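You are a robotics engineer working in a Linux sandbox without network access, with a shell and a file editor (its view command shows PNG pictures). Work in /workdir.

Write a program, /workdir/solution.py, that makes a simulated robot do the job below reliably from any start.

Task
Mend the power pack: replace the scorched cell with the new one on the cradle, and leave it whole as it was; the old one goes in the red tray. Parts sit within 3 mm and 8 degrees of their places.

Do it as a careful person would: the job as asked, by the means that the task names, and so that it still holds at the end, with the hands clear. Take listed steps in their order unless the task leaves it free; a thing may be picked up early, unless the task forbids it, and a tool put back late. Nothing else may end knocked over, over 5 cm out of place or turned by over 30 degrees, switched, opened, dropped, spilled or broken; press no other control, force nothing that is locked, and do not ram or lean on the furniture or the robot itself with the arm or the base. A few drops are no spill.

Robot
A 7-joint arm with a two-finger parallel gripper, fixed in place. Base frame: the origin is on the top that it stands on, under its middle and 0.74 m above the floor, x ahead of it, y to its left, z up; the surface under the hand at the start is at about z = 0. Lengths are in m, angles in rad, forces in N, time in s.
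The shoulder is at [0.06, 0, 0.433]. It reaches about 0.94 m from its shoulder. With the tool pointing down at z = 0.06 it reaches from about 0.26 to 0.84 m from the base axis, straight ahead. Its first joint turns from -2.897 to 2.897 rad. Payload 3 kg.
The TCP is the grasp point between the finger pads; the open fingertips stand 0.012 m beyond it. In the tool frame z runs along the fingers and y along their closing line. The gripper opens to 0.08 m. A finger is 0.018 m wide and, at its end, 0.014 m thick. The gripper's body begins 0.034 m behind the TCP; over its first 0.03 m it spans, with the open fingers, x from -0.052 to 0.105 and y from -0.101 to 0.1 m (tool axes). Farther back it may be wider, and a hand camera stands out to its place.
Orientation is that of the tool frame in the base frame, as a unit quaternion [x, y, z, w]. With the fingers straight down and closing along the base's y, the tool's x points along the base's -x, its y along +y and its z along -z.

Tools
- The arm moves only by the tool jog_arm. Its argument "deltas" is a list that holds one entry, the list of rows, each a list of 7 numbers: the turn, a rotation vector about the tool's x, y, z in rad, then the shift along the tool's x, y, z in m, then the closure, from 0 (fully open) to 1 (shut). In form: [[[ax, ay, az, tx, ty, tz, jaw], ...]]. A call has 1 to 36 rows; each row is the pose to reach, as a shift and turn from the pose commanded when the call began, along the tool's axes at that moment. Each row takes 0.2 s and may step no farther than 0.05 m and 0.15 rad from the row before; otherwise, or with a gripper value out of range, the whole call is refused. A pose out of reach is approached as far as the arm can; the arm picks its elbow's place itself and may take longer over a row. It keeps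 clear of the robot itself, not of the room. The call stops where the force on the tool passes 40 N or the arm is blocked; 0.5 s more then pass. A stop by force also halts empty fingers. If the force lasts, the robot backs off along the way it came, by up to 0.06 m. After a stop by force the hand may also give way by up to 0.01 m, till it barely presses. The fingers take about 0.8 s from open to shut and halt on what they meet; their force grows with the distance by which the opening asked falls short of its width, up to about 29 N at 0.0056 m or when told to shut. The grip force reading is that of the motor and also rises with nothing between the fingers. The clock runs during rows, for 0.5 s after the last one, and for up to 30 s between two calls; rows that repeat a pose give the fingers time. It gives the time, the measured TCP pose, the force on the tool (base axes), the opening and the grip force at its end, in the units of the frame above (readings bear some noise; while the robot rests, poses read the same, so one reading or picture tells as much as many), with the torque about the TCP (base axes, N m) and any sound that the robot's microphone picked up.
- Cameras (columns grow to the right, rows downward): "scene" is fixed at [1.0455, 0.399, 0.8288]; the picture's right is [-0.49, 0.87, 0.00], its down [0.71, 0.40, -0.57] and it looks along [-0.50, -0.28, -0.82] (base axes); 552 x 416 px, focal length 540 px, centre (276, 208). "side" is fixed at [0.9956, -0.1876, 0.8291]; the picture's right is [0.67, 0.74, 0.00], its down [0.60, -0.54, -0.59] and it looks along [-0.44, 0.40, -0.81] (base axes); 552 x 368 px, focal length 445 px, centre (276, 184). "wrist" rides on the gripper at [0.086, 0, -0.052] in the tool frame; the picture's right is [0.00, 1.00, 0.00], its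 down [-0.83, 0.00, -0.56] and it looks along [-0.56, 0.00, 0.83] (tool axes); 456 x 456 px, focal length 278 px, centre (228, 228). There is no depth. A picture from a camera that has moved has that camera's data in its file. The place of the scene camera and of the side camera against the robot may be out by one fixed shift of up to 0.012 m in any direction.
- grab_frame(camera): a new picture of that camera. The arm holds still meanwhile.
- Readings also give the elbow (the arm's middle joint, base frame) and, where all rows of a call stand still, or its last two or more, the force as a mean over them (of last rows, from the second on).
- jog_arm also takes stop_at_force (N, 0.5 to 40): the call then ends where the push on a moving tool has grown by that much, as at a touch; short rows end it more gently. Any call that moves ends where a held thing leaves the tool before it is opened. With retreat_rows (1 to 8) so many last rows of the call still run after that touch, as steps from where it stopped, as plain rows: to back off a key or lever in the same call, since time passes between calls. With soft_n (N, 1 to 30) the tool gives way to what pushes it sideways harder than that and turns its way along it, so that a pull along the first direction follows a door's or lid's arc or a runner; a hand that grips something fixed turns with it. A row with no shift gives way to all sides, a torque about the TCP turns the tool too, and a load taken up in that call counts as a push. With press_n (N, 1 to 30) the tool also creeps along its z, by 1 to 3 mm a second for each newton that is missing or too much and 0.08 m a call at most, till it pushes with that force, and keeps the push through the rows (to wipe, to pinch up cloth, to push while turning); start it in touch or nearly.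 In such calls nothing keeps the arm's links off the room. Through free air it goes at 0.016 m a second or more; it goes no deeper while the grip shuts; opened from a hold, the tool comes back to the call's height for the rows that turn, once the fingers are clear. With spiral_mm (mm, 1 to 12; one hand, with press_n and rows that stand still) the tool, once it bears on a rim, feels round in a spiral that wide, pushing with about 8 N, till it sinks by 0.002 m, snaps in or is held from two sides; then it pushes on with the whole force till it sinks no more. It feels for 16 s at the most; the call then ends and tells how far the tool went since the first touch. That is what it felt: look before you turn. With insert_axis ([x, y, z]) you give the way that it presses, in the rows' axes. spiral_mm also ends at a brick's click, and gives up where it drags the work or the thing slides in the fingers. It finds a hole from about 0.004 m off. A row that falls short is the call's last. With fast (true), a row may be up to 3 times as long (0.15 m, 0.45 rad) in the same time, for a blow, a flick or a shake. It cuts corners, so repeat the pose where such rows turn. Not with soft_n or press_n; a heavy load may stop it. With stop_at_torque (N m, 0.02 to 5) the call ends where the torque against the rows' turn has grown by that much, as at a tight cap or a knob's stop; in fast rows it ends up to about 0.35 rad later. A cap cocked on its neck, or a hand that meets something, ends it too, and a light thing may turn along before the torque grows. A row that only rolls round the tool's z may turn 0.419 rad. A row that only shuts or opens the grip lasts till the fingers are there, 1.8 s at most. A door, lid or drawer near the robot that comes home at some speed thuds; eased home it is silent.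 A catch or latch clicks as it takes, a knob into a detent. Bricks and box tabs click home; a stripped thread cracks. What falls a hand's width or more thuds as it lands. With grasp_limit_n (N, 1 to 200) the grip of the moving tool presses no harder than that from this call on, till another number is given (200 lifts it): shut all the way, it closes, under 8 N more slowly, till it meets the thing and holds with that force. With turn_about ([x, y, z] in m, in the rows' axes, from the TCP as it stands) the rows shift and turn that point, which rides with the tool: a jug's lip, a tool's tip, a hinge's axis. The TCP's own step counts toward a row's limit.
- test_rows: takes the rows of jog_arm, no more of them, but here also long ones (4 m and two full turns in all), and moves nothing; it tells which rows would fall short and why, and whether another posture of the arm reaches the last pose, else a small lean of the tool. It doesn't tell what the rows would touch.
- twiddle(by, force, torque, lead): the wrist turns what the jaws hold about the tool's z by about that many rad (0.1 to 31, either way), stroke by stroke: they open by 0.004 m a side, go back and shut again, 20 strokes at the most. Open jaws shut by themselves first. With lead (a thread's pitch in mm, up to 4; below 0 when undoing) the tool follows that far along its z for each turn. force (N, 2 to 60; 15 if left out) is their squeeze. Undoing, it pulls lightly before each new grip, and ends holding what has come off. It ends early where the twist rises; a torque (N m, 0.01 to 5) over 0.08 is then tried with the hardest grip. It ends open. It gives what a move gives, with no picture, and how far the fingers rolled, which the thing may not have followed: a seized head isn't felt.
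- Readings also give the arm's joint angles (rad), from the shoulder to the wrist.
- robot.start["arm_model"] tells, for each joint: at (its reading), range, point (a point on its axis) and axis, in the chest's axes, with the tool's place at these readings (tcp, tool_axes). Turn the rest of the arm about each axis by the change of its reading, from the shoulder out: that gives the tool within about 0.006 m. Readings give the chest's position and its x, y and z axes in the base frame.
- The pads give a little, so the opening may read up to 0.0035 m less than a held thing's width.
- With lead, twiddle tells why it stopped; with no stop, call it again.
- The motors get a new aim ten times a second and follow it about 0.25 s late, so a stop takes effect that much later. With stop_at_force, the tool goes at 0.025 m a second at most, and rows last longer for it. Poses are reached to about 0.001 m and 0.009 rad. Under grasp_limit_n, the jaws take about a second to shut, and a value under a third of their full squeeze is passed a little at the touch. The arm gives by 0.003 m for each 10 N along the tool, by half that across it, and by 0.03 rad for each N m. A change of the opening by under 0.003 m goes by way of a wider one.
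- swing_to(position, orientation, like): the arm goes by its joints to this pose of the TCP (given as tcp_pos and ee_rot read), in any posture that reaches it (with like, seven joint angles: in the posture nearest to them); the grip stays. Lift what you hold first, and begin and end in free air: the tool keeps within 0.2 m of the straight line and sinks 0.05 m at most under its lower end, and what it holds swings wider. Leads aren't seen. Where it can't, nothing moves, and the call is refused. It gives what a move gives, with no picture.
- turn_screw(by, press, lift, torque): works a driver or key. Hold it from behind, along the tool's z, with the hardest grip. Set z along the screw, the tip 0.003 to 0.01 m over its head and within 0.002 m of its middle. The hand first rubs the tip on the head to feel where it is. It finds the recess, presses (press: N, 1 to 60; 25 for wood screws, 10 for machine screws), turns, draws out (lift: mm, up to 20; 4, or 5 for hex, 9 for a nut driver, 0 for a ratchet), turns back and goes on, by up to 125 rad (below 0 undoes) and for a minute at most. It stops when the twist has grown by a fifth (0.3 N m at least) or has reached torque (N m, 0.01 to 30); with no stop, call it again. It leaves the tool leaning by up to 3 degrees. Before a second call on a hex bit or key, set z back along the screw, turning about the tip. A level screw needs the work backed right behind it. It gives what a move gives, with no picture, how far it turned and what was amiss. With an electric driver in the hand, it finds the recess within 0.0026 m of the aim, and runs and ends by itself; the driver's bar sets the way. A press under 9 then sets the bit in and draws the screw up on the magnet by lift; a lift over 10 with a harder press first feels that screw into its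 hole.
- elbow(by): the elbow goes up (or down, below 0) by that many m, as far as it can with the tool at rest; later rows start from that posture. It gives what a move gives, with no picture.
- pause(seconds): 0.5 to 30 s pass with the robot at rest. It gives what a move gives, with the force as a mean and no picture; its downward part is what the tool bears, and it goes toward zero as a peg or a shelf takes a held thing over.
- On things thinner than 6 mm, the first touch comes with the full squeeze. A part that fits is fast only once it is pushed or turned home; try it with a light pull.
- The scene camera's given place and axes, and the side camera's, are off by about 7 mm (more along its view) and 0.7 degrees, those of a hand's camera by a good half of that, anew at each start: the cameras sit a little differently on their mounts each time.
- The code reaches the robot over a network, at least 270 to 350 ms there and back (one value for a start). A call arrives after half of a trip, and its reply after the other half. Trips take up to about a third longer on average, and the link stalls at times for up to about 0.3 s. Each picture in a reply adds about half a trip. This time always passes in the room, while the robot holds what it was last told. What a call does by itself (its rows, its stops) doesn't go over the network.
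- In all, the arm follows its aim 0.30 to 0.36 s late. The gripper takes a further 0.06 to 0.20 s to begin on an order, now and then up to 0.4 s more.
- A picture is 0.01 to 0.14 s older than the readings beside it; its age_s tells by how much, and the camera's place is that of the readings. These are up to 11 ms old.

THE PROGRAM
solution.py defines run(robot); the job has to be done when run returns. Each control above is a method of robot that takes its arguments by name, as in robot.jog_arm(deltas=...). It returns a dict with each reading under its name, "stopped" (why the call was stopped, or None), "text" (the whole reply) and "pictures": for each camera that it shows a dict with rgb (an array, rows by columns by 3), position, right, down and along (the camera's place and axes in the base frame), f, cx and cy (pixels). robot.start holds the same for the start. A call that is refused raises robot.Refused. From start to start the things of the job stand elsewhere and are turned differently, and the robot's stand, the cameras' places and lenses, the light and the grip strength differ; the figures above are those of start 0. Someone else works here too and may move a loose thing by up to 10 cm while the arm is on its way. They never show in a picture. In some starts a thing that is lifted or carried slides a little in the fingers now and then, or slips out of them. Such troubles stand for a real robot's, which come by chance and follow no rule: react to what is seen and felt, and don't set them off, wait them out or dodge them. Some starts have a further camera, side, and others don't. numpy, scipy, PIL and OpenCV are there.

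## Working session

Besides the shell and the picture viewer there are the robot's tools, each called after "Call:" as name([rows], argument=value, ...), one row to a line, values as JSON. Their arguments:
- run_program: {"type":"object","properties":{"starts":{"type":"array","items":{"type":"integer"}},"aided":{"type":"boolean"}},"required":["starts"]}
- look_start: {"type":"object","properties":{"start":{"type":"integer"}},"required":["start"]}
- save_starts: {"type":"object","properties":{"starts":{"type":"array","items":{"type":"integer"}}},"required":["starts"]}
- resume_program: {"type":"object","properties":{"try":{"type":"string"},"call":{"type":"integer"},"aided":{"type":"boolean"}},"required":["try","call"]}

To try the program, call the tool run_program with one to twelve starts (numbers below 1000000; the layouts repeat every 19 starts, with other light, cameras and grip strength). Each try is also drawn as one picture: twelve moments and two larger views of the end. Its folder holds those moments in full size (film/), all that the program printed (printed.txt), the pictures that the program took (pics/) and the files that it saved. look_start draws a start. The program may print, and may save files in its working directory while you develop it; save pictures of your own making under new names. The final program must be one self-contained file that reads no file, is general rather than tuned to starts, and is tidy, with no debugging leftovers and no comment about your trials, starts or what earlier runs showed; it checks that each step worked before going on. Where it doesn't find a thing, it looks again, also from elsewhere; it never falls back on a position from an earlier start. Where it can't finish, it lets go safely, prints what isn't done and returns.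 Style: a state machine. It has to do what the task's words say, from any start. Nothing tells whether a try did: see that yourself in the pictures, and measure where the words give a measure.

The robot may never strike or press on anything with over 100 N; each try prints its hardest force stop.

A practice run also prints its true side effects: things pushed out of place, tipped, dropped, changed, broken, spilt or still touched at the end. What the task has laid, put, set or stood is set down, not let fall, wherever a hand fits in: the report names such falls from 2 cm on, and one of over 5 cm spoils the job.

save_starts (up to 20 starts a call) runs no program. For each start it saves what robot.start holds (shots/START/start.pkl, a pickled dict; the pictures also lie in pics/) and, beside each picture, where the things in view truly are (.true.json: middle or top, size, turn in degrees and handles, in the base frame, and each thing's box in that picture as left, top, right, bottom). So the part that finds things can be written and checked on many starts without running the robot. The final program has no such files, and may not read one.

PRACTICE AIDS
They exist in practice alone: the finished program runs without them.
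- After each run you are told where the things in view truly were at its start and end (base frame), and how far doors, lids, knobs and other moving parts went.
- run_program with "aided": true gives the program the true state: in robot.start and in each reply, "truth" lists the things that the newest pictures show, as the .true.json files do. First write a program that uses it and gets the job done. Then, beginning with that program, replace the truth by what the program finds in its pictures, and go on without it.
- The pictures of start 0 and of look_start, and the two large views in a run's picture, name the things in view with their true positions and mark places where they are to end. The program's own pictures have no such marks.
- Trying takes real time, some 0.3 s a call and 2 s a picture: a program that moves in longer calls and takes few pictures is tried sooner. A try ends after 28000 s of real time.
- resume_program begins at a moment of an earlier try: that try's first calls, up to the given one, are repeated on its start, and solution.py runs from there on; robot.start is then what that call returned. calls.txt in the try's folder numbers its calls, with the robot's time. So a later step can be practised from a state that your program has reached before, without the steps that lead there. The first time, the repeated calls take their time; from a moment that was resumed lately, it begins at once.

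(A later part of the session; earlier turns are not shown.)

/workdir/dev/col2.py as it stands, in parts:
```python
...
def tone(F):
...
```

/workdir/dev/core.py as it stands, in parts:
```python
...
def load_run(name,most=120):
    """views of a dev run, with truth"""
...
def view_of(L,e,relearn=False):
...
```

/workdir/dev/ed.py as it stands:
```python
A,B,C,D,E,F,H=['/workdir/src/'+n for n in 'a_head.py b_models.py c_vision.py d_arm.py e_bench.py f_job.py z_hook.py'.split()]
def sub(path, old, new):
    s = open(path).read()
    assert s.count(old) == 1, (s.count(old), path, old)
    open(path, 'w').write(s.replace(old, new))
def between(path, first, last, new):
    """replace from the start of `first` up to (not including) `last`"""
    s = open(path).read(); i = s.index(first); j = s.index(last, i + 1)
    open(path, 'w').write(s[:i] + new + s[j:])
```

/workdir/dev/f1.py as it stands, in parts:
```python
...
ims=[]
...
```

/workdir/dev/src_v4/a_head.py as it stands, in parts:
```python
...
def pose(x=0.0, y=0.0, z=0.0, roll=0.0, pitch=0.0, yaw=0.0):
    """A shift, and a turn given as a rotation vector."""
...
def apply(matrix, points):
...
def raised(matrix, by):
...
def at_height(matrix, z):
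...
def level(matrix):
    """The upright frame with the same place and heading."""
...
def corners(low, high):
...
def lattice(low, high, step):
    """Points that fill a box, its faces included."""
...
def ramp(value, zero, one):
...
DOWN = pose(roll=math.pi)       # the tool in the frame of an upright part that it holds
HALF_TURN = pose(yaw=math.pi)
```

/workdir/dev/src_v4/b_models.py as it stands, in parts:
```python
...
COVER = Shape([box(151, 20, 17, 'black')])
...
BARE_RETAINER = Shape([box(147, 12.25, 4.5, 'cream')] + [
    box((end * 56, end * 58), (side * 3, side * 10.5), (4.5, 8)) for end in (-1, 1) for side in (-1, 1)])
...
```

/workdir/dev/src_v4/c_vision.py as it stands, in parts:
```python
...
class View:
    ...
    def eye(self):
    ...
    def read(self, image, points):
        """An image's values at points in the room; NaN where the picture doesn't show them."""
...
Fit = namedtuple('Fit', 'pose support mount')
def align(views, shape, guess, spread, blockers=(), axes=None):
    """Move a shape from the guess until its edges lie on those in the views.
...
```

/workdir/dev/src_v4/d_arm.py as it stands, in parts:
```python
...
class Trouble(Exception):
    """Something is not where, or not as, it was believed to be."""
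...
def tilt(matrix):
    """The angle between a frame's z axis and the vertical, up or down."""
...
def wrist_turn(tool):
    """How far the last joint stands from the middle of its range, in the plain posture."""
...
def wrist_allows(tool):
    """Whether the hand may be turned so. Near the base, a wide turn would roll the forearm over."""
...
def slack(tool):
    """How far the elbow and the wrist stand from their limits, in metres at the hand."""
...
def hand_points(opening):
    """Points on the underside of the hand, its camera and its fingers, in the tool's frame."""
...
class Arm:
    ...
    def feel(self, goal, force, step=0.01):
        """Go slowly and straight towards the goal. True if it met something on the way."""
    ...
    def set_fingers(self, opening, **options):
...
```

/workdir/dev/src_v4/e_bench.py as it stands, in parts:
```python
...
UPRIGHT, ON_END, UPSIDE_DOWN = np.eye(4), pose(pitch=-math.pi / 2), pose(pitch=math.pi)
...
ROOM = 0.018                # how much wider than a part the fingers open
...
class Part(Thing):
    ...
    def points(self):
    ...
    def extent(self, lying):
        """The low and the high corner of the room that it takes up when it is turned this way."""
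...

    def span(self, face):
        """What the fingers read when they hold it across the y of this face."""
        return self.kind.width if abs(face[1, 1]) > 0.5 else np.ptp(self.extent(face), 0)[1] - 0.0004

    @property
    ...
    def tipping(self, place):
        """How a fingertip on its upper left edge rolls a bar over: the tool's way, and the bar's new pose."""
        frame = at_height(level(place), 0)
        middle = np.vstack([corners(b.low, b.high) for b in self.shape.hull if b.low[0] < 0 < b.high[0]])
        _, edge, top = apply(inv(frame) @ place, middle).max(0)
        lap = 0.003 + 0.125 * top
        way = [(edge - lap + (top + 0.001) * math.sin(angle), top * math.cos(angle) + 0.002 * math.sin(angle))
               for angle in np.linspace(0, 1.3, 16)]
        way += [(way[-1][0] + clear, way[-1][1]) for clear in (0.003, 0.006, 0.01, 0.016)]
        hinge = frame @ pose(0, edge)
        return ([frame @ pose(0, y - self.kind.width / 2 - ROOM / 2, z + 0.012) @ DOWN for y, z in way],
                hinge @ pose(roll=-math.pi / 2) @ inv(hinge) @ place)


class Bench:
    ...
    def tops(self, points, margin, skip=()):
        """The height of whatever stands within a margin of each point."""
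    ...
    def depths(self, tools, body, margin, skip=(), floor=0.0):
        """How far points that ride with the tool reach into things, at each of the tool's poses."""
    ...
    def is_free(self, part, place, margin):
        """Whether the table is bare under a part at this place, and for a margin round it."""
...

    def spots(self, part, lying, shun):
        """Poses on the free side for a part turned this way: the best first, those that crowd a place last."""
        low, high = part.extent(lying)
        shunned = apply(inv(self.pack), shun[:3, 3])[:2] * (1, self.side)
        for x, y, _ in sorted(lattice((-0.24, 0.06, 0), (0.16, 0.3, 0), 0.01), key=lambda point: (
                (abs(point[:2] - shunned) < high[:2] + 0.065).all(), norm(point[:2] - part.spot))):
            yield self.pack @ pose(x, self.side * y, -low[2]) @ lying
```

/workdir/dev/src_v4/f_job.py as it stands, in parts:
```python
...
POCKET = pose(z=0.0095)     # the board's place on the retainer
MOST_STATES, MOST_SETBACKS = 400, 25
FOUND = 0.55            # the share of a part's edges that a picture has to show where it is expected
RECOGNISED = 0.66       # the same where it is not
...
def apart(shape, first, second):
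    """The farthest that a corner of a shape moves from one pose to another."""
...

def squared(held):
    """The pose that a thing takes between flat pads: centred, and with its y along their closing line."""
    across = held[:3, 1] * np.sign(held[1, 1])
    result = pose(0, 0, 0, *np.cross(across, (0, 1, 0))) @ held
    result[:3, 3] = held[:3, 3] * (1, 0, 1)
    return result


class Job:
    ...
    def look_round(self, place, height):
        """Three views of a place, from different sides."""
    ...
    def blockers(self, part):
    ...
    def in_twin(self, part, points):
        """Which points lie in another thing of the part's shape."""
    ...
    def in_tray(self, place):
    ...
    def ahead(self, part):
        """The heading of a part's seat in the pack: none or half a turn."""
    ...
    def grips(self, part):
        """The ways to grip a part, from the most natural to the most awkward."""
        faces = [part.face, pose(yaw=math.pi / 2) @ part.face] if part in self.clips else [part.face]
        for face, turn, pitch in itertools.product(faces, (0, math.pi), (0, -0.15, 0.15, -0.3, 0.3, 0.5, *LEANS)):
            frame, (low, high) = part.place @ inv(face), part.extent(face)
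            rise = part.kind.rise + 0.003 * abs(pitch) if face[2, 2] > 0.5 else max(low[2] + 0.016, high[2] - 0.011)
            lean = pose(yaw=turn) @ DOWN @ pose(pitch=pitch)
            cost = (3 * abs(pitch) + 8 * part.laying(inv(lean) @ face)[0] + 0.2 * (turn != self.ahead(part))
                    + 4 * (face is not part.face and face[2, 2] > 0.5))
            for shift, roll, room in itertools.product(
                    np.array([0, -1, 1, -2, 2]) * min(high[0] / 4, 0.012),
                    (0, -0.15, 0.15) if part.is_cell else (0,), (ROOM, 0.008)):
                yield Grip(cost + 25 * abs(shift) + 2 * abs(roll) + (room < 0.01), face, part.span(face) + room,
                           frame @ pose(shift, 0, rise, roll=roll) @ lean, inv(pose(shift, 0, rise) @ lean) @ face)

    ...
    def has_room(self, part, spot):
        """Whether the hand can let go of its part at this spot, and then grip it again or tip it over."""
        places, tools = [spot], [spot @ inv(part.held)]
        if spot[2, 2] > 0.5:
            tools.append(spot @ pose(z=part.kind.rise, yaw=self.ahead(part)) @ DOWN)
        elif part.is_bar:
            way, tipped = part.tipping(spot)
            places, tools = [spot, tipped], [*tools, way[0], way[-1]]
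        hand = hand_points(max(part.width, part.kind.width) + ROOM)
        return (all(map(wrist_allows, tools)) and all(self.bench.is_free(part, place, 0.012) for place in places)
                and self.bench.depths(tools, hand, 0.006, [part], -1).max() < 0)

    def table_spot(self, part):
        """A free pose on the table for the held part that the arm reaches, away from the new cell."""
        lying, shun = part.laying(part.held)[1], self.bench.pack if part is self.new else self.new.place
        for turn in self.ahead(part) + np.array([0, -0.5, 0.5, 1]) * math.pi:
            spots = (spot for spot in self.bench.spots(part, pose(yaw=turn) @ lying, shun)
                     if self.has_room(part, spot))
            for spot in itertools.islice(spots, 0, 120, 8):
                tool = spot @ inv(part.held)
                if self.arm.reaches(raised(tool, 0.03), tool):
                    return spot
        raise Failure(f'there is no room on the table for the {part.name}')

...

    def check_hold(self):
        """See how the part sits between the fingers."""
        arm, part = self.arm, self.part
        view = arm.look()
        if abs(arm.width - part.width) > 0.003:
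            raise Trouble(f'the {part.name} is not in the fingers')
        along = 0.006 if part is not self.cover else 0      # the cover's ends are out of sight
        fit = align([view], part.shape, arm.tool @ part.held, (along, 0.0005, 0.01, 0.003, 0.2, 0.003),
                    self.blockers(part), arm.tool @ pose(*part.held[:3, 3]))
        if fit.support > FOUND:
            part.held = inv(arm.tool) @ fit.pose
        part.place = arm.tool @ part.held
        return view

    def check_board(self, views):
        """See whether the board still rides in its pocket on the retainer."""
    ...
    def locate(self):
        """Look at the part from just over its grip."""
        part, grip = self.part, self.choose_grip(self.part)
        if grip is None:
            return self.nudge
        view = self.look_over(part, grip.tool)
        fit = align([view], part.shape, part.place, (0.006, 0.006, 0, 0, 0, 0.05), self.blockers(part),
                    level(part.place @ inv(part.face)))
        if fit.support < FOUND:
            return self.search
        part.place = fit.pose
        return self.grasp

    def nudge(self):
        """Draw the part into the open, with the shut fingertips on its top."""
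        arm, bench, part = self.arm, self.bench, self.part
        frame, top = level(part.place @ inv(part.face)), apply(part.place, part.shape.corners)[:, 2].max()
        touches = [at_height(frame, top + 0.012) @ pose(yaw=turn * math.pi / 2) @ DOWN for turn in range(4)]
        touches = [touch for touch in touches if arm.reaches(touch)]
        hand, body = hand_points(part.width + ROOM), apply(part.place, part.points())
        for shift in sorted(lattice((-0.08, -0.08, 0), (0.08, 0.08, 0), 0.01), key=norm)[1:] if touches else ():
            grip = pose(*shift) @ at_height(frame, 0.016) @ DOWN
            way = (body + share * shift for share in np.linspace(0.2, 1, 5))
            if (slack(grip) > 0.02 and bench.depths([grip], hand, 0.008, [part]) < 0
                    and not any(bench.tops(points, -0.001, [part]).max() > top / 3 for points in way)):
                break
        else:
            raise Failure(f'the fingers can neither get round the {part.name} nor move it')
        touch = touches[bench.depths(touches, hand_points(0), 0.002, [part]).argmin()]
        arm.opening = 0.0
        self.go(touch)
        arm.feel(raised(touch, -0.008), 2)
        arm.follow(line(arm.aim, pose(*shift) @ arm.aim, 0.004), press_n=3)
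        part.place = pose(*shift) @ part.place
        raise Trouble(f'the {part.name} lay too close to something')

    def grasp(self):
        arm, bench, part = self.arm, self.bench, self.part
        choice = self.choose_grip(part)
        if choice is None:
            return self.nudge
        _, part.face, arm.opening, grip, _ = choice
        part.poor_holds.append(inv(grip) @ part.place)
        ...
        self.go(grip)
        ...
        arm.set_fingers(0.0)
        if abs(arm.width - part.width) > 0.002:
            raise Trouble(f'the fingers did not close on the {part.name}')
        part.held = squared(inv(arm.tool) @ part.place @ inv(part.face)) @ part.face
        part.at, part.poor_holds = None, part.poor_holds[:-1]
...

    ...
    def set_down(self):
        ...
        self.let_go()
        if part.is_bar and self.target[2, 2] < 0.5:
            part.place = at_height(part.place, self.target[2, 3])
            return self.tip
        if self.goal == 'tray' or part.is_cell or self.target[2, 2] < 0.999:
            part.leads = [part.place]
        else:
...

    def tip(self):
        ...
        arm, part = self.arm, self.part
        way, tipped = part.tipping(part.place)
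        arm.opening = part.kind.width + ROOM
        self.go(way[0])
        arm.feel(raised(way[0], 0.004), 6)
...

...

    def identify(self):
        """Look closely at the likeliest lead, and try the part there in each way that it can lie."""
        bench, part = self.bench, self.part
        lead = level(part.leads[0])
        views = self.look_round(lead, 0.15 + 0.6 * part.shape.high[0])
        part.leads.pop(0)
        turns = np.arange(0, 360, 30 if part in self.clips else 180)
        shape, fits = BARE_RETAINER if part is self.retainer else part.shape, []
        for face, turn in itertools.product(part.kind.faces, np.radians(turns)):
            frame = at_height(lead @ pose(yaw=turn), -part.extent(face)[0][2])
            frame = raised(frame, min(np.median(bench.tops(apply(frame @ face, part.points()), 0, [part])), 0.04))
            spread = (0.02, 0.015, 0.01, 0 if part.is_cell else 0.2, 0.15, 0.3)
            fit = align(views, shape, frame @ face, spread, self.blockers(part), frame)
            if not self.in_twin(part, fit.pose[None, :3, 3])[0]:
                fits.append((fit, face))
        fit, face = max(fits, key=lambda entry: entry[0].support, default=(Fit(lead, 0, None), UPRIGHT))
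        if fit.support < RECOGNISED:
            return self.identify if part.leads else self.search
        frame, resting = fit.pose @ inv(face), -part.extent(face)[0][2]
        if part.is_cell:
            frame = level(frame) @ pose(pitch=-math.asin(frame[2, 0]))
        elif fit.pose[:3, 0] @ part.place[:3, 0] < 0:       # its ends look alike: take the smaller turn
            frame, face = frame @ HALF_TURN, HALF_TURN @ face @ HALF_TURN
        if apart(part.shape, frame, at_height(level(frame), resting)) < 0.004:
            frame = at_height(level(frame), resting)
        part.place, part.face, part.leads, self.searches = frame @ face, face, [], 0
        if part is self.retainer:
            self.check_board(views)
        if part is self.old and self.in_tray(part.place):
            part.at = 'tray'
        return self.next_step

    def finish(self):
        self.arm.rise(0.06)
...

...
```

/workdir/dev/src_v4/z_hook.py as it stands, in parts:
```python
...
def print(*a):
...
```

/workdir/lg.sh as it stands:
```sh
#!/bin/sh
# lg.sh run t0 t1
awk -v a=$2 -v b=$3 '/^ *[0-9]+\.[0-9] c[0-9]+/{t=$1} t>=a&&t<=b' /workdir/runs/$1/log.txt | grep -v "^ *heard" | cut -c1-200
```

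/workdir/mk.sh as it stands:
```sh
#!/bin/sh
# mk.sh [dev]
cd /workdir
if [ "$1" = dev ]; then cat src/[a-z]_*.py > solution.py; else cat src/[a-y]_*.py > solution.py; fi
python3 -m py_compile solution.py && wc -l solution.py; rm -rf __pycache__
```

```bash
cd /workdir; ./lg.sh 037_start50 120 400; cd dev; python3 f1.py
```

```text
 123.8 c61 locate retainer aside
      fit#19 0.88 moved[0.1 -0.4 0.0 0.0 0.0 1.8] (0.1 -0.4 31.5 | 0 0 2) true-est[0.6 0.9 1.5 yaw -0.1 tilt 0]
 127.0 c63 grasp retainer aside
      held -0.9 -0.0 -9.3 -0.0 1.5 0.0 w 0.0237
 135.8 c67 lift retainer aside
      fit#20 0.72 moved[-0.1 -1.0 -0.9 1.4 -15.8 5.8] (0.0 -1.4 43.1 | 3 -15 4) true-est[0.6 0.4 2.0 yaw -0.2 tilt 0]
 137.2 c69 carry retainer aside
      test_rows short None
      STOP call 70 t 141.2: stopped in row 10: the held thing left the tool; the commanded pose is now the measured one w 0.0002
Setback: the part left the fingers.
 141.2 c70 recover retainer aside
 142.6 c71 search retainer aside
      last (75.7 -62.7 32.8 | -2 -2 1)
      leads (24.7 -53.8 0.0 | 0 0 1) (87.4 153.3 0.0 | 0 0 3038) (-74.3 -50.9 0.0 | 0 0 1) (114.7 -50.6 0.0 | 0 0 1) (75.7 -62.7 4.5 | 0 0 1)
 154.6 c77 identify retainer aside
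      fit#26 0.88 moved[-6.7 2.4 5.1 74.0 1.6 -7.4] (17.9 -51.4 9.6 | 74 2 -6) true-est[0.4 0.2 -3.5 yaw 0.3 tilt 180]
      fit#26 0.88 moved[6.8 -2.4 5.1 -74.9 -1.4 -7.4] (17.9 -51.4 9.6 | 2 -117 3133) true-est[-0.4 -0.2 -3.5 yaw -179.7 tilt 180]
      fit#26 0.82 moved[-15.3 -6.4 -7.2 -85.0 -7.2 -2.7] (9.4 -46.6 5.9 | 1486 -2 -7) true-est[9.0 -4.5 0.1 yaw 0.3 tilt 180]
      fit#26 0.87 moved[15.3 -6.4 7.2 85.5 -7.3 2.8] (9.4 -46.6 5.9 | 10 2313 2123) true-est[-8.9 4.5 0.2 yaw -179.7 tilt 180]
      fit#26 0.98 moved[-6.7 -2.4 4.9 73.9 -1.5 7.4] (17.9 -51.4 9.6 | -3068 9 2) true-est[0.4 0.2 -3.5 yaw 0.3 tilt 180]
      fit#26 0.91 moved[-13.7 2.3 4.9 -81.8 2.1 7.2] (38.4 -51.5 9.6 | -9 -3137 -128) true-est[20.0 -0.2 -3.5 yaw -179.7 tilt 180]
NOTE retainer lies (17.7 -50.0 6.0 | 0 0 -0) tilt 180 [0.0, 0.013] -> next_step true-est[0.4 0.2 -3.5 yaw 0.3 tilt 180]
 171.1 c84 identify board aside
 188.8 c91 search board aside
      last (17.9 -50.7 0.1 | -3068 9 2)
      leads (23.7 -92.7 0.0 | 0 0 223) (-12.4 -101.5 0.0 | 0 0 223) (70.7 -264.0 0.0 | 0 0 -6) (59.7 -86.9 0.0 | 0 0 146) (17.9 -50.7 5.0 | 0 0 -6)
 205.7 c98 identify board aside
      fit#35 0.88 moved[-0.7 -1.4 2.3 4.8 7.2 1.6] (23.3 -94.2 7.3 | 4 8 224) true-est[-0.0 -0.0 -2.3 yaw 0.1 tilt 0]
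      fit#35 0.88 moved[0.7 1.4 2.3 -4.5 -7.3 1.6] (23.3 -94.2 7.3 | -11 5 -2917) true-est[0.0 0.0 -2.3 yaw -179.9 tilt 0]
      fit#35 0.74 moved[-18.1 1.4 5.7 2.0 -5.2 -1.8] (6.4 -98.0 -0.7 | -3120 -352 8) true-est[17.3 -0.1 5.7 yaw 0.1 tilt 0]
      fit#35 0.85 moved[7.8 -1.4 5.8 -0.7 6.8 -1.7] (16.4 -95.8 -0.8 | 351 -3115 0) true-est[-7.0 0.1 5.8 yaw -179.9 tilt 0]
NOTE board lies (22.6 -93.1 5.0 | 0 0 227) tilt 0 [0.0, 0.01] -> next_step true-est[-0.0 -0.0 0.0 yaw 0.1 tilt 0]
 222.2 c105 locate board aside
      fit#36 0.76 moved[0.1 -0.1 0.0 0.0 0.0 -2.2] (23.4 -94.3 5.0 | 0 0 222) true-est[-0.2 0.1 0.0 yaw 0.3 tilt 0]
 229.1 c107 grasp board aside
      held 24.2 -0.0 -7.3 -0.0 0.0 0.0 w 0.0148
 237.9 c111 lift board aside
      fit#37 0.78 moved[0.3 -0.5 1.3 -1.5 5.7 0.1] (23.7 -94.5 34.5 | -4 7 218) true-est[-0.4 0.3 -1.5 yaw 0.5 tilt 0]
 239.5 c113 carry board aside
 248.0 c115 set_down board aside
      fit#38 0.78 moved[-0.0 -0.0 -0.1 -1.3 -2.0 0.4] (-239.5 -218.7 26.6 | -7 -1 5) true-est[0.4 0.8 -1.5 yaw -0.3 tilt 0]
      touch 3 at -0.0 -0.3 13.6 from goal
 255.5 c120 locate retainer aside
 255.5 c120 nudge retainer aside
Setback: the retainer lay too close to something.
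 265.6 c123 recover retainer aside
 267.0 c124 identify retainer aside
      fit#41 0.77 moved[11.5 0.8 5.4 31.2 1.9 11.3] (22.4 -86.0 9.9 | 31 2 5) 
      fit#41 0.77 moved[10.2 -0.5 5.5 -23.7 -1.8 11.2] (0.7 -86.1 10.0 | -3 37 -3136) 
      fit#41 0.82 moved[-16.3 -6.4 -5.2 -113.8 11.1 1.1] (-5.4 -81.4 5.9 | 1457 3 5) 
      fit#41 0.89 moved[-4.0 -6.4 5.5 115.2 10.7 -1.9] (14.9 -81.3 5.8 | 7 -2344 -2088) 
      fit#41 0.89 moved[1.1 -0.7 -1.8 34.2 -0.7 -11.1] (11.9 -86.0 9.8 | -3107 -8 1) 
      fit#41 0.86 moved[-11.5 0.8 -1.9 -31.9 1.8 -11.3] (22.3 -86.0 9.9 | 8 -3140 -50) 
 279.4 c130 locate retainer aside
      q jog_arm [0.69, 0.47, 0.09, 2.68, 1.4, -0.04, -1.43] elbow [0.22, 0.14, 0.68]
      fit#42 0.98 moved[-1.6 0.2 0.0 0.0 -0.0 0.4] (10.3 -86.2 8.0 | 3142 7 0) 
 286.5 c132 grasp retainer aside
      q jog_arm [0.83, 0.7, -0.06, 2.42, 1.1, 0.05, -1.11] elbow [0.24, 0.2, 0.62]
      q jog_arm [0.78, 0.76, -0.01, 2.38, 1.13, 0.01, -1.15] elbow [0.26, 0.19, 0.61]
      q jog_arm [0.78, 0.76, -0.01, 2.38, 1.13, 0.01, -1.15] elbow [0.26, 0.19, 0.61]
      held -0.3 -0.0 -7.7 -3141.6 0.0 -1.2 w 0.0235
 293.8 c135 lift retainer aside
      q jog_arm [0.87, 0.68, -0.1, 2.43, 1.12, 0.07, -1.11] elbow [0.24, 0.2, 0.63]
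      fit#43 0.94 moved[-0.1 0.8 0.2 0.1 0.1 1.1] (10.5 -86.1 31.2 | 3139 9 1) true-est[2.1 1.1 -1.2 yaw -0.4 tilt 180]
 295.5 c137 carry retainer aside
      test_rows short None
      q jog_arm [0.18, 0.78, 0.54, 2.63, 1.13, -0.41, -1.31] elbow [0.32, 0.09, 0.61]
 299.5 c138 set_down retainer aside
      fit#44 0.94 moved[0.0 -0.0 0.1 -0.0 0.6 -0.2] (99.8 -100.8 27.6 | -3139 2 -7) true-est[2.6 0.8 -1.6 yaw 0.1 tilt 180]
      touch 3 at 0.3 -0.2 11.7 from goal
      q jog_arm [0.25, 0.66, 0.49, 2.68, 1.13, -0.32, -1.25] elbow [0.29, 0.1, 0.64]
 306.7 c143 tip retainer aside
      touch 3 at 0.0 0.9 2.2 from goal
Setback: the retainer had fallen over.
 318.9 c148 recover retainer aside
 322.1 c150 identify retainer aside
      q jog_arm [1.88, 0.24, -1.27, 2.9, 0.09, 0.4, -0.8] elbow [0.1, 0.12, 0.73]
      q swing_to [1.58, 0.02, -1.08, 2.78, 0.07, 0.41, -0.69] elbow [0.14, 0.05, 0.75]
      q swing_to [1.56, -0.12, -1.04, 2.67, -0.05, 0.56, -0.58] elbow [0.13, 0.0, 0.75]
      q swing_to [1.28, -0.22, -0.72, 2.61, -0.07, 0.7, -0.51] elbow [0.11, -0.02, 0.76]
      q swing_to [1.19, -0.31, -0.58, 2.55, -0.11, 0.82, -0.4] elbow [0.09, -0.05, 0.76]
      q swing_to [1.14, -0.31, -0.49, 2.56, -0.11, 0.84, -0.28] elbow [0.08, -0.04, 0.76]
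      q swing_to [0.95, -0.29, -0.28, 2.55, -0.05, 0.85, -0.21] elbow [0.07, -0.02, 0.76]
      q swing_to [0.84, -0.28, -0.13, 2.53, -0.02, 0.87, -0.11] elbow [0.06, -0.01, 0.76]
      q swing_to [0.72, -0.25, 0.01, 2.5, 0.0, 0.89, -0.0] elbow [0.06, 0.0, 0.76]
      fit#47 0.90 moved[1.9 0.7 1.8 12.0 1.7 -0.3] (102.2 -81.6 13.0 | 1583 1 0) true-est[0.3 -1.3 -1.0 yaw -0.0 tilt 90]
      fit#47 0.89 moved[-1.8 0.7 -1.8 -11.9 1.7 0.1] (102.1 -81.7 13.0 | 0 -2208 -2234) true-est[-0.3 1.3 -1.0 yaw 180.0 tilt 90]
 346.2 c164 locate retainer aside
      test_rows short None
      q jog_arm [0.83, 0.46, -0.11, 2.71, 2.11, 0.06, -2.17] elbow [0.21, 0.15, 0.68]
      fit#48 0.94 moved[-1.6 0.0 0.4 0.0 -0.6 -0.0] (100.6 -82.1 12.2 | 1571 -0 -0) true-est[1.9 -0.9 -0.2 yaw -0.0 tilt 90]
 353.9 c166 grasp retainer aside
      test_rows short None
      q jog_arm [0.5, 0.3, 0.2, 2.86, 1.42, -0.06, -1.52] elbow [0.2, 0.1, 0.71]
      q swing_to [0.56, 0.07, 0.16, 2.92, 1.25, 0.0, -1.34] elbow [0.14, 0.07, 0.74]
      q swing_to [0.54, -0.11, 0.14, 2.91, 0.98, 0.14, -1.14] elbow [0.09, 0.03, 0.75]
      q swing_to [0.45, -0.26, 0.18, 2.81, 0.66, 0.41, -0.96] elbow [0.05, 0.01, 0.76]
      q swing_to [0.5, -0.35, 0.12, 2.68, 0.39, 0.65, -0.75] elbow [0.03, -0.01, 0.76]
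      q swing_to [0.55, -0.32, 0.1, 2.63, 0.27, 0.74, -0.57] elbow [0.03, -0.0, 0.76]
      q swing_to [0.61, -0.3, 0.06, 2.58, 0.17, 0.79, -0.38] elbow [0.05, -0.0, 0.76]
      q swing_to [0.65, -0.28, 0.05, 2.54, 0.08, 0.85, -0.19] elbow [0.05, -0.0, 0.76]
      q swing_to [0.71, -0.25, 0.02, 2.5, 0.01, 0.89, -0.01] elbow [0.06, 0.0, 0.76]
Setback: the fingers did not close on the retainer.
 379.9 c180 recover retainer aside
 381.4 c181 identify retainer aside
 393.3 c187 search retainer aside
      last (100.6 -82.1 12.2 | 1571 -0 -0)
      leads (115.6 130.9 0.0 | 0 0 3037) (229.6 34.9 0.0 | 0 0 2408) (-79.4 -196.1 0.0 | 0 0 2094) (100.6 -82.1 4.5 | 0 0 -0)
```

View /workdir/pics/a.png

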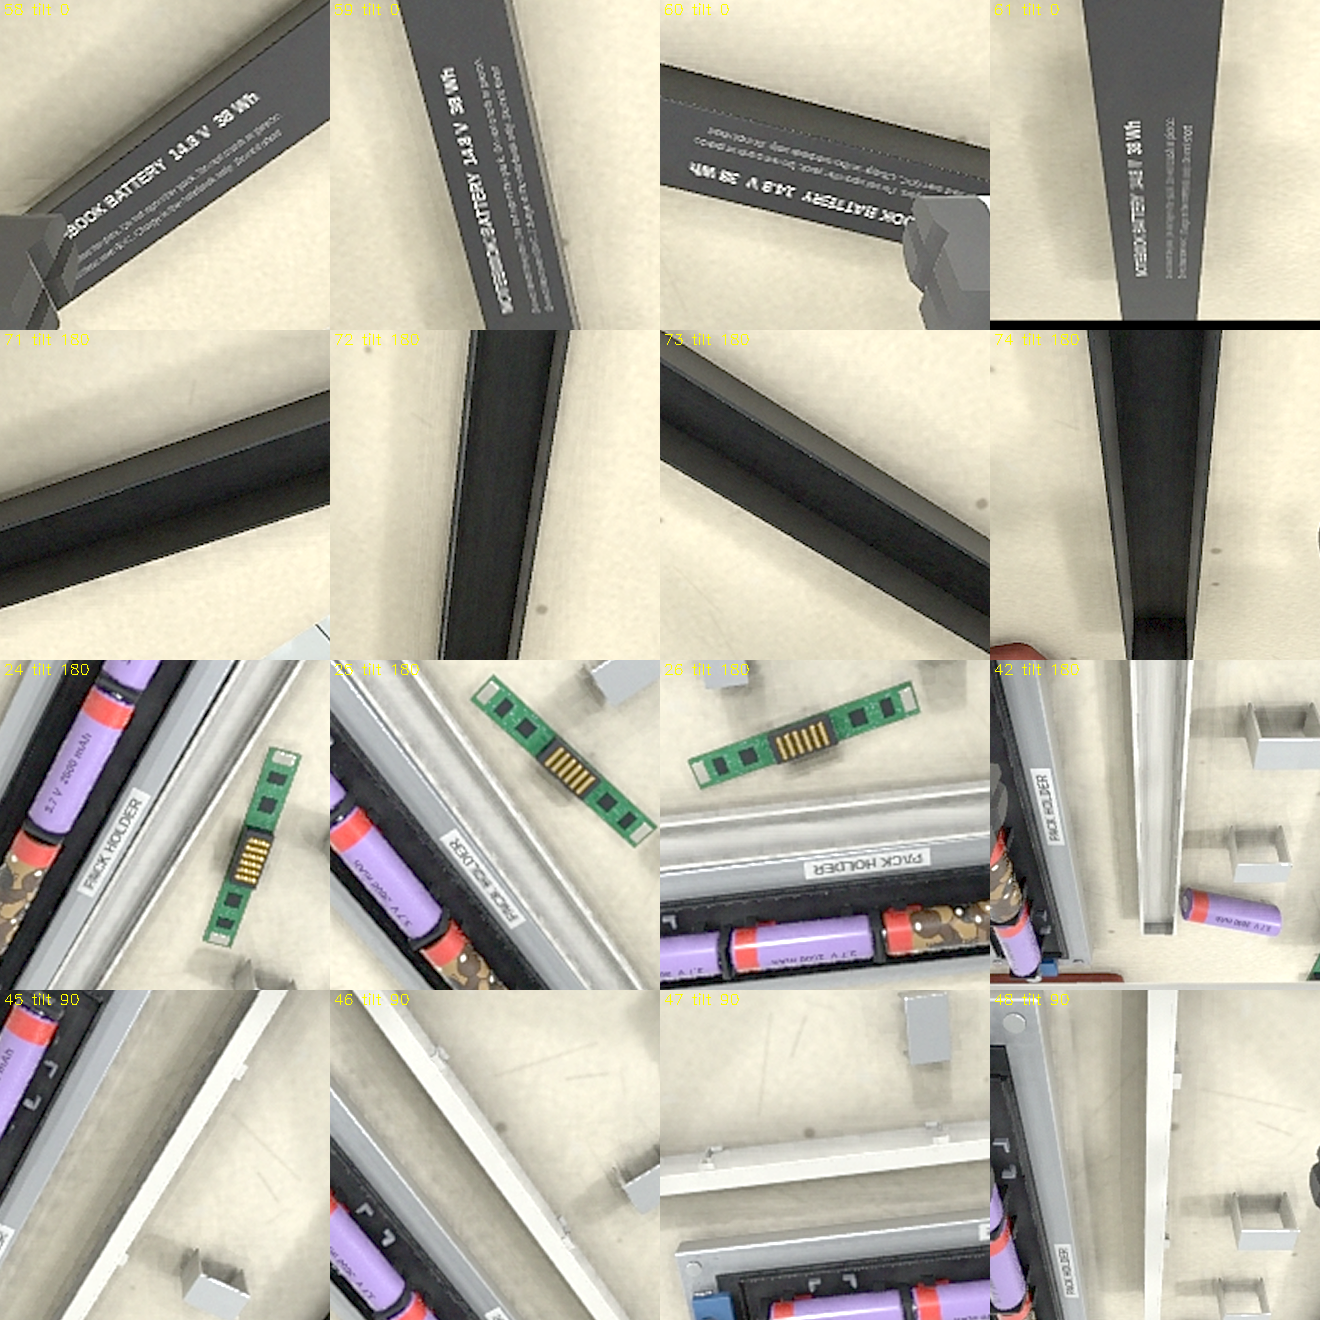

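```bash
cd /workdir/dev; cat > f3.py <<'E'
from core import *
patch=lattice((-0.045,-0.013,0.017),(0.045,0.013,0.017),0.002)
for d in sorted(glob.glob('/workdir/runs/03[37]_*'))+['/workdir/runs/032_start48']:
    run=os.path.basename(d)
    try: L=load_run(run,75)
    except Exception as e: continue
    out={}
    for e in L['log']:
        t=[t for t in e['truth'] or [] if t['name']=='battery cover']
        if not t or e['state'] in('lift','insert','set_down') or (e['n']>9 and t[0]['tilt']<5 and e['state']!='identify'): continue
        t=t[0]; v=view_of(L,e); P=pose(*t['centre']+L['offset'],yaw=math.radians(t['yaw']))
        for k,face in enumerate([UPRIGHT] if t['tilt']!=90 else [pose(roll=math.pi/2),pose(roll=-math.pi/2)]):
            pl=P@face; eye=(inv(pl)@v.eye)[:3,3]-(0,0,0.017); c=eye[2]/norm(eye)
            l=v.read(v.tone[...,0],apply(pl,patch)); l=l[np.isfinite(l)]
            if len(l)>200 and c>0.25 and norm(eye)<0.4: out.setdefault((t['tilt'],k),[]).append(f'{np.percentile(l,97):.2f}/{np.median(l):.1f}')
    for k,v in out.items(): print(run,k,*v[:9])
E
python3 f3.py
```

```text
033_start50 (0, 0) -0.36/-1.3 -0.25/-1.3 -0.18/-1.3 -0.42/-1.3 0.17/-0.5 0.23/-0.8 0.00/-0.8 0.21/-0.8 0.04/-0.8
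033_start51 (0, 0) -0.22/-1.2 -0.22/-1.3 -0.15/-1.2 -0.34/-1.3 -0.53/-1.6 -0.33/-1.6 -0.63/-1.6
033_start53 (0, 0) -0.32/-1.3 -0.31/-1.3 -0.25/-1.2 -0.47/-1.3
033_start54 (0, 0) -0.27/-1.2 -0.14/-1.1 -0.18/-1.2 -0.26/-1.1 -0.00/-0.8 -0.07/-1.1 -0.18/-1.3
033_start55 (0, 0) -0.24/-1.2 -0.23/-1.2 -0.18/-1.2 -0.35/-1.2
033_start56 (0, 0) -0.42/-1.3 -0.34/-1.3 -0.37/-1.4 -0.43/-1.3 -0.04/-1.2
033_start57 (0, 0) -0.26/-1.3 -0.28/-1.4 -0.21/-1.3 -0.42/-1.3
033_start58 (0, 0) -0.26/-1.3 -0.32/-1.4 -0.25/-1.4 -0.49/-1.4
033_start59 (0, 0) -0.32/-1.2 -0.24/-1.3 -0.15/-1.2 -0.35/-1.2
033_start60 (0, 0) -0.37/-1.2 -0.31/-1.2 -0.19/-1.1 -0.46/-1.2
033_start61 (0, 0) -0.29/-1.3 -0.30/-1.3 -0.22/-1.2 -0.49/-1.3 0.05/-0.9 0.21/-0.7
037_start44 (0, 0) -0.33/-1.2 -0.32/-1.2 -0.16/-1.2 -0.45/-1.2
037_start50 (0, 0) -0.21/-1.3 -0.23/-1.3 -0.23/-1.2 -0.28/-1.3 -0.19/-1.0 0.05/-1.1 0.06/-1.0 0.01/-0.8 -0.00/-1.0
037_start52 (0, 0) -0.36/-1.3 -0.35/-1.3 -0.25/-1.2 -0.36/-1.3
037_start53 (0, 0) -0.29/-1.3 -0.30/-1.3 -0.25/-1.2 -0.48/-1.3 -0.11/-1.2 -0.23/-1.3 -0.24/-1.4
037_start53 (180, 0) -2.02/-2.3 -1.66/-2.1 -1.68/-2.2 -2.02/-2.3 -1.66/-2.1 -1.65/-2.2 -2.08/-2.3 -2.00/-2.1 -1.92/-2.2
037_start54 (0, 0) -0.22/-1.2 -0.16/-1.1 -0.21/-1.2 -0.22/-1.1 0.01/-0.8 -0.02/-1.1 -0.16/-1.3
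037_start59 (0, 0) -0.20/-1.2 -0.25/-1.3 -0.18/-1.2 -0.39/-1.3
037_start62 (0, 0) -0.17/-1.1 -0.22/-1.2 -0.11/-1.1 -0.26/-1.2
037_start73 (0, 0) -0.23/-1.3 -0.11/-1.2 -0.16/-1.3 -0.26/-1.2 -0.06/-0.9 -0.06/-1.2 -0.02/-1.3
037_start76 (0, 0) -0.30/-1.2 -0.29/-1.4 -0.19/-1.3 -0.49/-1.4
037_start78 (0, 0) -0.19/-1.1 -0.26/-1.2 -0.12/-1.1 -0.34/-1.2
032_start48 (90, 1) -2.43/-2.5
032_start48 (90, 0) -0.53/-1.1
032_start48 (0, 0) -0.13/-1.1 -0.28/-1.3
032_start48 (180, 0) -2.17/-2.6 -1.93/-2.2 -1.68/-2.2
```

```bash
cd /workdir/dev; cat > p1.py <<'E'
from ed import *
sub(E, '''    def span(self, face):
        """What the fingers read when they hold it across the y of this face."""
        return self.kind.width if abs(face[1, 1]) > 0.5 else np.ptp(self.extent(face), 0)[1] - 0.0004
''', '''    def waist(self, lying):
        """The corners of the boxes that make up its middle, when it is turned this way."""
        return apply(lying, np.vstack([corners(b.low, b.high) for b in self.shape.hull if b.low[0] < 0 < b.high[0]]))

    def span(self, face):
        """What the fingers read when they hold it across the y of this face."""
        return self.kind.width if abs(face[1, 1]) > 0.5 else np.ptp(self.waist(face)[:, 1]) - 0.0004
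''')
sub(E, '''        middle = np.vstack([corners(b.low, b.high) for b in self.shape.hull if b.low[0] < 0 < b.high[0]])
        _, edge, top = apply(inv(frame) @ place, middle).max(0)
''', '''        _, edge, top = self.waist(inv(frame) @ place).max(0)
''')
sub(E, '''    def spots(self, part, lying, shun):''', '''    def rolls(self, part, place, margin):
        """The ways with room to roll a fallen bar towards upright: the tool's poses, and the bar's new one."""
        hand, rolls = hand_points(part.kind.width + ROOM), []
        for flip, turn in itertools.product((UPRIGHT, HALF_TURN), repeat=2):
            way, tipped = part.tipping(place @ flip)
            ends = [way[0] @ turn, way[-1] @ turn]
            if (tipped[2, 2] > place[2, 2] + 0.5 and all(wrist_allows(end) and slack(end) > 0.005 for end in ends)
                    and self.is_free(part, tipped, margin) and self.depths(ends, hand, margin / 2, [part], -1).max() < 0):
                rolls.append(([tool @ turn for tool in way], tipped @ flip))
        return sorted(rolls, key=lambda roll: abs(wrist_turn(roll[0][0]) + 0.8))

    def spots(self, part, lying, shun):''')
sub(F, '''            rise = part.kind.rise + 0.003 * abs(pitch) if face[2, 2] > 0.5 else max(low[2] + 0.016, high[2] - 0.011)
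''', '''            rise = (part.kind.rise + 0.003 * abs(pitch) if face[2, 2] > 0.5 else
                    max(low[2] + 0.016, high[2] - (0.005 if part.is_bar else 0.011)))
''')
between(F, '        places, tools = [spot], [spot @ inv(part.held)]', '    def table_spot', '''        bench, tools = self.bench, [spot @ inv(part.held)]
        if spot[2, 2] > 0.5:
            tools.append(spot @ pose(z=part.kind.rise, yaw=self.ahead(part)) @ DOWN)
        hand = hand_points(max(part.width, part.kind.width) + ROOM)
        return (all(map(wrist_allows, tools)) and bench.is_free(part, spot, 0.012)
                and bench.depths(tools, hand, 0.006, [part], -1).max() < 0
                and (spot[2, 2] > 0.5 or not part.is_bar or bench.rolls(part, spot, 0.012)))

''')
sub(F, '''        part.place = fit.pose
        return self.grasp
''', '''        part.place = fit.pose
        fallen = part.is_bar and part.face[2, 2] < 0.5 and tilt(part.place @ inv(part.face)) < 0.01
        return self.tip if fallen and self.bench.rolls(part, part.place, 0.004) else self.grasp
''')
sub(F, '''        if abs(arm.width - part.width) > 0.002:
            raise Trouble(f'the fingers did not close''', '''        if abs(arm.width - part.width) > 0.002:
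            arm.set_fingers(choice.opening)
            raise Trouble(f'the fingers did not close''')
sub(F, '''        if part.is_bar and self.target[2, 2] < 0.5:
            part.place = at_height(part.place, self.target[2, 3])
            return self.tip
        if self.goal == 'tray' or part.is_cell or self.target[2, 2] < 0.999:
''', '''        if part.is_cell or self.target[2, 2] < 0.999 or self.misses:
''')
sub(F, '''        way, tipped = part.tipping(part.place)
        arm.opening = part.kind.width + ROOM
''', '''        way, tipped = self.bench.rolls(part, part.place, 0.004)[0]
        arm.opening = part.kind.width + ROOM
''')
sub(F, '''        hand, body = hand_points(part.width + ROOM), apply(part.place, part.points())
''', '''        hand, body = hand_points(part.width + ROOM), apply(part.place, part.points())
        passable = max(top / 3, min(bench.tops(body, -0.001, [part]).max(), top - 0.005))
''')
sub(F, '''.max() > top / 3 for points in way''', '''.max() > passable for points in way''')
sub(F, '''        arm.feel(raised(touch, -0.008), 2)
''', '''        arm.feel(at_height(touch, frame[2, 3] + 0.01), 2)
''')
between(F, '    def identify(self):', '    def finish(self):', '''    def identify(self):
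        """Look closely at the likeliest lead, and try the part there in each way that it can lie."""
        part = self.part
        lead = level(part.leads[0])
        views = self.look_round(lead, 0.15 + 0.6 * part.shape.high[0])
        part.leads.pop(0)
        if part is self.retainer:
            part.shape = BARE_RETAINER
        fit, face = self.best_fit(views, lead)
        if part.is_bar:     # its long edges fit wherever it has slid along them
            fit = max((align(views, part.shape, fit.pose @ pose(x), (0.015, 0.002, 0.002, 0.03, 0.02, 0.02),
                             self.blockers(part)) for x in np.linspace(-0.1, 0.1, 9)), key=lambda fit: fit.support)
            if norm((fit.pose - lead)[:2, 3]) > 0.015:
                fit, face = self.best_fit(views, level(fit.pose))
        if fit.support < RECOGNISED:
            return self.identify if part.leads else self.search
        frame, resting = fit.pose @ inv(face), -part.extent(face)[0][2]
        if part.is_cell:
            frame = level(frame) @ pose(pitch=-math.asin(frame[2, 0]))
        elif fit.pose[:3, 0] @ part.place[:3, 0] < 0:       # its ends look alike: take the smaller turn
            frame, face = frame @ HALF_TURN, HALF_TURN @ face @ HALF_TURN
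        if apart(part.shape, frame, at_height(level(frame), resting)) < 0.004:
            frame = at_height(level(frame), resting)
        part.place, part.face, part.leads, self.searches = frame @ face, face, [], 0
        if part is self.retainer:
            self.check_board(views)
        if part is self.old and self.in_tray(part.place):
            part.at = 'tray'
        return self.next_step

''')
sub(F, '''    def check_hold(self):''', '''    def best_fit(self, views, lead):
        """The likeliest fit of the part near a lead, and the face that it then lies on."""
        bench, part, ranking = self.bench, self.part, [(-1, Fit(lead, 0, None), UPRIGHT)]
        spread = (0.02, 0.015, 0.01, 0 if part.is_cell else 0.45 if part.is_bar else 0.2, 0.15, 0.3)
        for face, turn in itertools.product(part.kind.faces, range(0, 360, 30 if part in self.clips else 180)):
            frame = at_height(lead @ pose(yaw=math.radians(turn)), -part.extent(face)[0][2])
            frame = raised(frame, min(np.median(bench.tops(apply(frame @ face, part.points()), 0, [part])), 0.04))
            fit = align(views, part.shape, frame @ face, spread, self.blockers(part), frame)
            body = apply(fit.pose, part.points())
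            lowest, borne = body[:, 2].min(), bench.tops(body, 0.003, [part]).max()
            adrift = ramp(max(-lowest, lowest - borne - 0.0025), 0, 0.005)
            unturned = fit.pose[:3, 2] @ part.place[:3, 2] > 0.7
            inside_out = part is self.cover and lettering_misplaced(views, fit.pose)
            if not self.in_twin(part, fit.pose[None, :3, 3])[0]:
                ranking.append((fit.support - 0.2 * adrift + 0.03 * unturned - 0.1 * inside_out, fit, face))
        return max(ranking, key=lambda entry: entry[0])[1:]

    def check_hold(self):''')
sub(F, '''def squared(held):''', '''def lettering_misplaced(views, place):
    """Whether the cover at this pose would have its white lettering where the views show its dark hollow."""
    votes = 0
    for view, side in itertools.product(views, (1, -1)):
        eye = (inv(place) @ view.eye)[:3, 3]
        light = view.read(view.tone[..., 0], apply(place, side * LETTERING))
        if side * eye[2] - COVER.high[2] > 0.25 * norm(eye) and np.isfinite(light).mean() > 0.4:
            votes += side * np.sign(np.nanpercentile(light, 97) + 1.05)
    return votes < 0


def squared(held):''')
sub(F, '''MOST_STATES, MOST''', '''LETTERING = lattice((-0.045, -0.013, 0.017), (0.045, 0.013, 0.017), 0.002)      # on the cover's top
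MOST_STATES, MOST''')
E
python3 p1.py; cd ..; ./mk.sh dev
```

```text
1649 solution.py
```

```bash
cd /workdir/dev; cat > p2.py <<'E'
from ed import *
between(F, '''        lead = level(part.leads[0])
        views = self.look_round(lead, 0.15''', '''        if fit.support < RECOGNISED:
            return self.identify if''', '''        if part is self.retainer:
            part.shape = BARE_RETAINER
        lead = part.leads[0]
        for _ in range(2):
            views = self.look_round(lead, 0.15 + 0.6 * part.shape.high[0])
            fit, face = self.best_fit(views, level(lead))
            if fit.support < RECOGNISED or norm((fit.pose - lead)[:2, 3]) < 0.03:
                break
            lead = fit.pose
        part.leads.pop(0)
''')
sub(F, '''        return max(ranking, key=lambda entry: entry[0])[1:]
''', '''        _, fit, face = max(ranking, key=lambda entry: entry[0])
        if part.is_bar:     # its long edges fit wherever it has slid along them
            slides = [align(views, part.shape, fit.pose @ pose(x), (0.015, 0.002, 0.002, 0.03, 0.02, 0.02),
                            self.blockers(part)) for x in np.linspace(-0.1, 0.1, 9)]
            fit = max(fit, *slides, key=lambda slid: slid.support - 0.3 * norm((slid.pose - fit.pose)[:3, 3]))
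        return fit, face
''')
E
python3 p2.py; cd ..; ./mk.sh dev; cat dev/inject.py
```

```text
1653 solution.py
exec(open('/workdir/dev/inj_base.py').read(), globals())
```

Call:
run_program(starts=[50,53,0,1,5,45,56], aided=true)

```text
start 50: the program ran to its end; ended at 389 s after 212 calls; force stops 0; side effects: none; picture: runs/038_start50/film.png
truly, at the start (base frame, m): cell middle [0.461, 0.341, 0.009], turned -66.0 degrees; battery cover middle [0.47, 0.166, 0.032], turned -135.0 degrees; scrap top [0.679, 0.375, 0.004], turned -135.0 degrees
truly, at the end (base frame, m): cell middle [0.495, 0.19, 0.024], turned -135.0 degrees; battery cover middle [0.471, 0.166, 0.033], turned -135.0 degrees; scorched cell middle [0.686, 0.373, 0.013], turned -149.0 degrees; scrap top [0.679, 0.375, 0.004], turned -135.0 degrees; cradle middle [0.262, -0.021, 0.008], turned -135.0 degrees; leaflet middle [0.628, -0.045, 0.133], turned -136.0 degrees; red tray middle [0.679, 0.375, 0.011], turned -135.0 degrees
389 The pack is mended.
389 END t 388.7 calls 209 pics 53 setbacks 0

start 53: the program ran to its end; ended at 405 s after 219 calls; force stops 0; side effects: none; picture: runs/038_start53/film.png
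truly, at the start (base frame, m): cell middle [0.233, 0.142, 0.009], turned -29.0 degrees; battery cover middle [0.47, 0.166, 0.032], turned -135.0 degrees; scrap top [0.679, 0.375, 0.004], turned -135.0 degrees
truly, at the end (base frame, m): cell middle [0.495, 0.191, 0.024], turned -135.0 degrees; battery cover middle [0.47, 0.166, 0.032], turned -135.0 degrees; scorched cell middle [0.684, 0.377, 0.013], turned -149.0 degrees; scrap top [0.679, 0.375, 0.004], turned -135.0 degrees; cradle middle [0.262, -0.021, 0.008], turned -135.0 degrees; leaflet middle [0.587, -0.075, 0.133], turned -147.0 degrees; red tray middle [0.679, 0.375, 0.011], turned -135.0 degrees
214 Setback: the new cell needs a better grip.
405 The pack is mended.
405 END t 404.7 calls 217 pics 60 setbacks 1

start 0: the program ran to its end; ended at 377 s after 213 calls; force stops 0; side effects: none; picture: runs/038_start0/film.png
truly, at the start (base frame, m): cell middle [0.318, -0.06, 0.009], turned 108.0 degrees; battery cover middle [0.5, 0.135, 0.032], turned 180.0 degrees; scrap top [0.795, 0.135, 0.004], turned 180.0 degrees; cradle middle [0.22, 0.15, 0.008], turned 180.0 degrees
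truly, at the end (base frame, m): cell middle [0.535, 0.136, 0.024], turned 180.0 degrees; battery cover middle [0.5, 0.135, 0.032], turned -180.0 degrees; scorched cell middle [0.8, 0.132, 0.013], turned -170.0 degrees; scrap top [0.795, 0.135, 0.004], turned 180.0 degrees; cradle middle [0.22, 0.15, 0.008], turned 180.0 degrees; leaflet middle [0.583, -0.181, 0.133], turned 174.0 degrees; red tray middle [0.795, 0.135, 0.011], turned 180.0 degrees
377 The pack is mended.
377 END t 377.2 calls 211 pics 53 setbacks 0

start 1: the program ran to its end; ended at 452 s after 244 calls; force stops 0; side effects: none; picture: runs/038_start1/film.png
truly, at the start (base frame, m): cell middle [0.294, -0.036, 0.009], turned 114.0 degrees; battery cover middle [0.5, 0.135, 0.032], turned 180.0 degrees; scrap top [0.795, 0.135, 0.004], turned 180.0 degrees; leaflet middle [0.595, -0.168, 0.133], turned -167.0 degrees
truly, at the end (base frame, m): cell middle [0.535, 0.136, 0.024], turned -180.0 degrees; battery cover middle [0.5, 0.135, 0.032], turned 180.0 degrees; scorched cell middle [0.799, 0.138, 0.013], turned -169.0 degrees; scrap top [0.795, 0.135, 0.004], turned 180.0 degrees; cradle middle [0.22, 0.15, 0.008], turned 180.0 degrees; leaflet middle [0.595, -0.168, 0.133], turned -167.0 degrees; red tray middle [0.795, 0.135, 0.011], turned 180.0 degrees
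231 Setback: the part left the fingers.
263 NOTE new cell lies (145.2 139.5 9.0 | 0 0 -1082) tilt 13 [-0.002, 0.02] -> next_step true-est[-0.4 0.2 -0.4 yaw 0.4 tilt 13]
304 Setback: the new cell did not go in.
452 The pack is mended.
452 END t 452.2 calls 240 pics 63 setbacks 2

start 5: the program ran to its end; ended at 369 s after 149 calls; force stops 1, the hardest at 40 N; side effects: none; picture: runs/038_start5/film.png
truly, at the start (base frame, m): cell middle [0.273, -0.139, 0.013], turned 152.0 degrees; battery cover middle [0.435, 0.131, 0.032], turned -135.0 degrees; scrap top [0.644, 0.339, 0.004], turned -135.0 degrees; leaflet middle [0.678, -0.105, 0.133], turned -139.0 degrees; cradle middle [0.228, -0.096, 0.008], turned -96.0 degrees; red tray middle [0.644, 0.339, 0.011], turned -135.0 degrees
truly, at the end (base frame, m): cell middle [0.273, -0.139, 0.013], turned 152.0 degrees; cell retainer middle [0.435, 0.131, 0.033], turned -135.0 degrees; protection board middle [0.435, 0.131, 0.041], turned -135.0 degrees; steel clip middle [0.371, 0.264, 0.011], turned -135.0 degrees; steel clip middle [0.337, 0.131, 0.009], turned -135.0 degrees; battery cover middle [0.294, 0.301, 0.017], turned -135.0 degrees; scrap top [0.644, 0.339, 0.004], turned -135.0 degrees; red tray middle [0.644, 0.339, 0.011], turned -135.0 degrees; cradle middle [0.228, -0.096, 0.008], turned -96.0 degrees; leaflet middle [0.678, -0.105, 0.133], turned -139.0 degrees
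110 Setback: the part left the fingers.
230 Setback: the clip lay too close to something.
357 NOTE clip lies (68.7 -71.4 9.0 | 0 0 1) tilt 90 [0.0, 0.018] -> next_step true-est[84.6 -44.3 3.2 yaw 3.1 tilt 90]
357 Stopping: the fingers can neither get round the clip nor move it.
369 Not done: the scorched cell is not in its tray; the new cell is not in its seat; the clip is not in its seat; the clip is not in its seat; the cover is not in its seat.
369 END t 368.7 calls 146 pics 50 setbacks 2

start 45: the program ran to its end; ended at 454 s after 231 calls; force stops 0; side effects: none; picture: runs/038_start45/film.png
truly, at the start (base frame, m): cell middle [-0.042, 0.377, 0.009], turned -32.0 degrees; battery cover middle [0.115, 0.45, 0.032], turned -90.0 degrees; scrap top [0.115, 0.745, 0.004], turned -90.0 degrees; leaflet middle [0.353, 0.408, 0.133], turned -80.0 degrees; red tray middle [0.115, 0.745, 0.011], turned -90.0 degrees
truly, at the end (base frame, m): cell middle [0.115, 0.486, 0.024], turned -90.0 degrees; battery cover middle [0.115, 0.45, 0.032], turned -90.0 degrees; scorched cell middle [0.12, 0.749, 0.013], turned -95.0 degrees; scrap top [0.115, 0.745, 0.004], turned -90.0 degrees; leaflet middle [0.353, 0.408, 0.133], turned -80.0 degrees; cradle middle [0.1, 0.17, 0.008], turned -90.0 degrees; red tray middle [0.115, 0.745, 0.011], turned -90.0 degrees
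169 Setback: the scorched cell is not in the fingers.
171 Setback: the part left the fingers.
412 NOTE cover lies (-28.7 -190.4 17.0 | 0 0 -17) tilt 0 [0.0, 0.034] -> next_step true-est[0.7 -0.4 -0.8 yaw 0.4 tilt 0]
454 The pack is mended.
454 END t 453.7 calls 231 pics 65 setbacks 2

start 56: the program ran to its end; ended at 383 s after 198 calls; force stops 0; side effects: none; picture: runs/038_start56/film.png
truly, at the start (base frame, m): cell middle [0.331, 0.295, 0.009], turned 42.0 degrees; battery cover middle [0.435, 0.272, 0.032], turned -135.0 degrees; scrap top [0.644, 0.481, 0.004], turned -135.0 degrees
truly, at the end (base frame, m): cell middle [0.46, 0.297, 0.024], turned -135.0 degrees; battery cover middle [0.435, 0.272, 0.032], turned -135.0 degrees; scorched cell middle [0.648, 0.483, 0.013], turned -141.0 degrees; scrap top [0.644, 0.481, 0.004], turned -135.0 degrees; cradle middle [0.226, 0.085, 0.008], turned -135.0 degrees; leaflet middle [0.709, 0.143, 0.133], turned -140.0 degrees; red tray middle [0.644, 0.481, 0.011], turned -135.0 degrees
382 The pack is mended.
382 END t 382.4 calls 197 pics 53 setbacks 0
```

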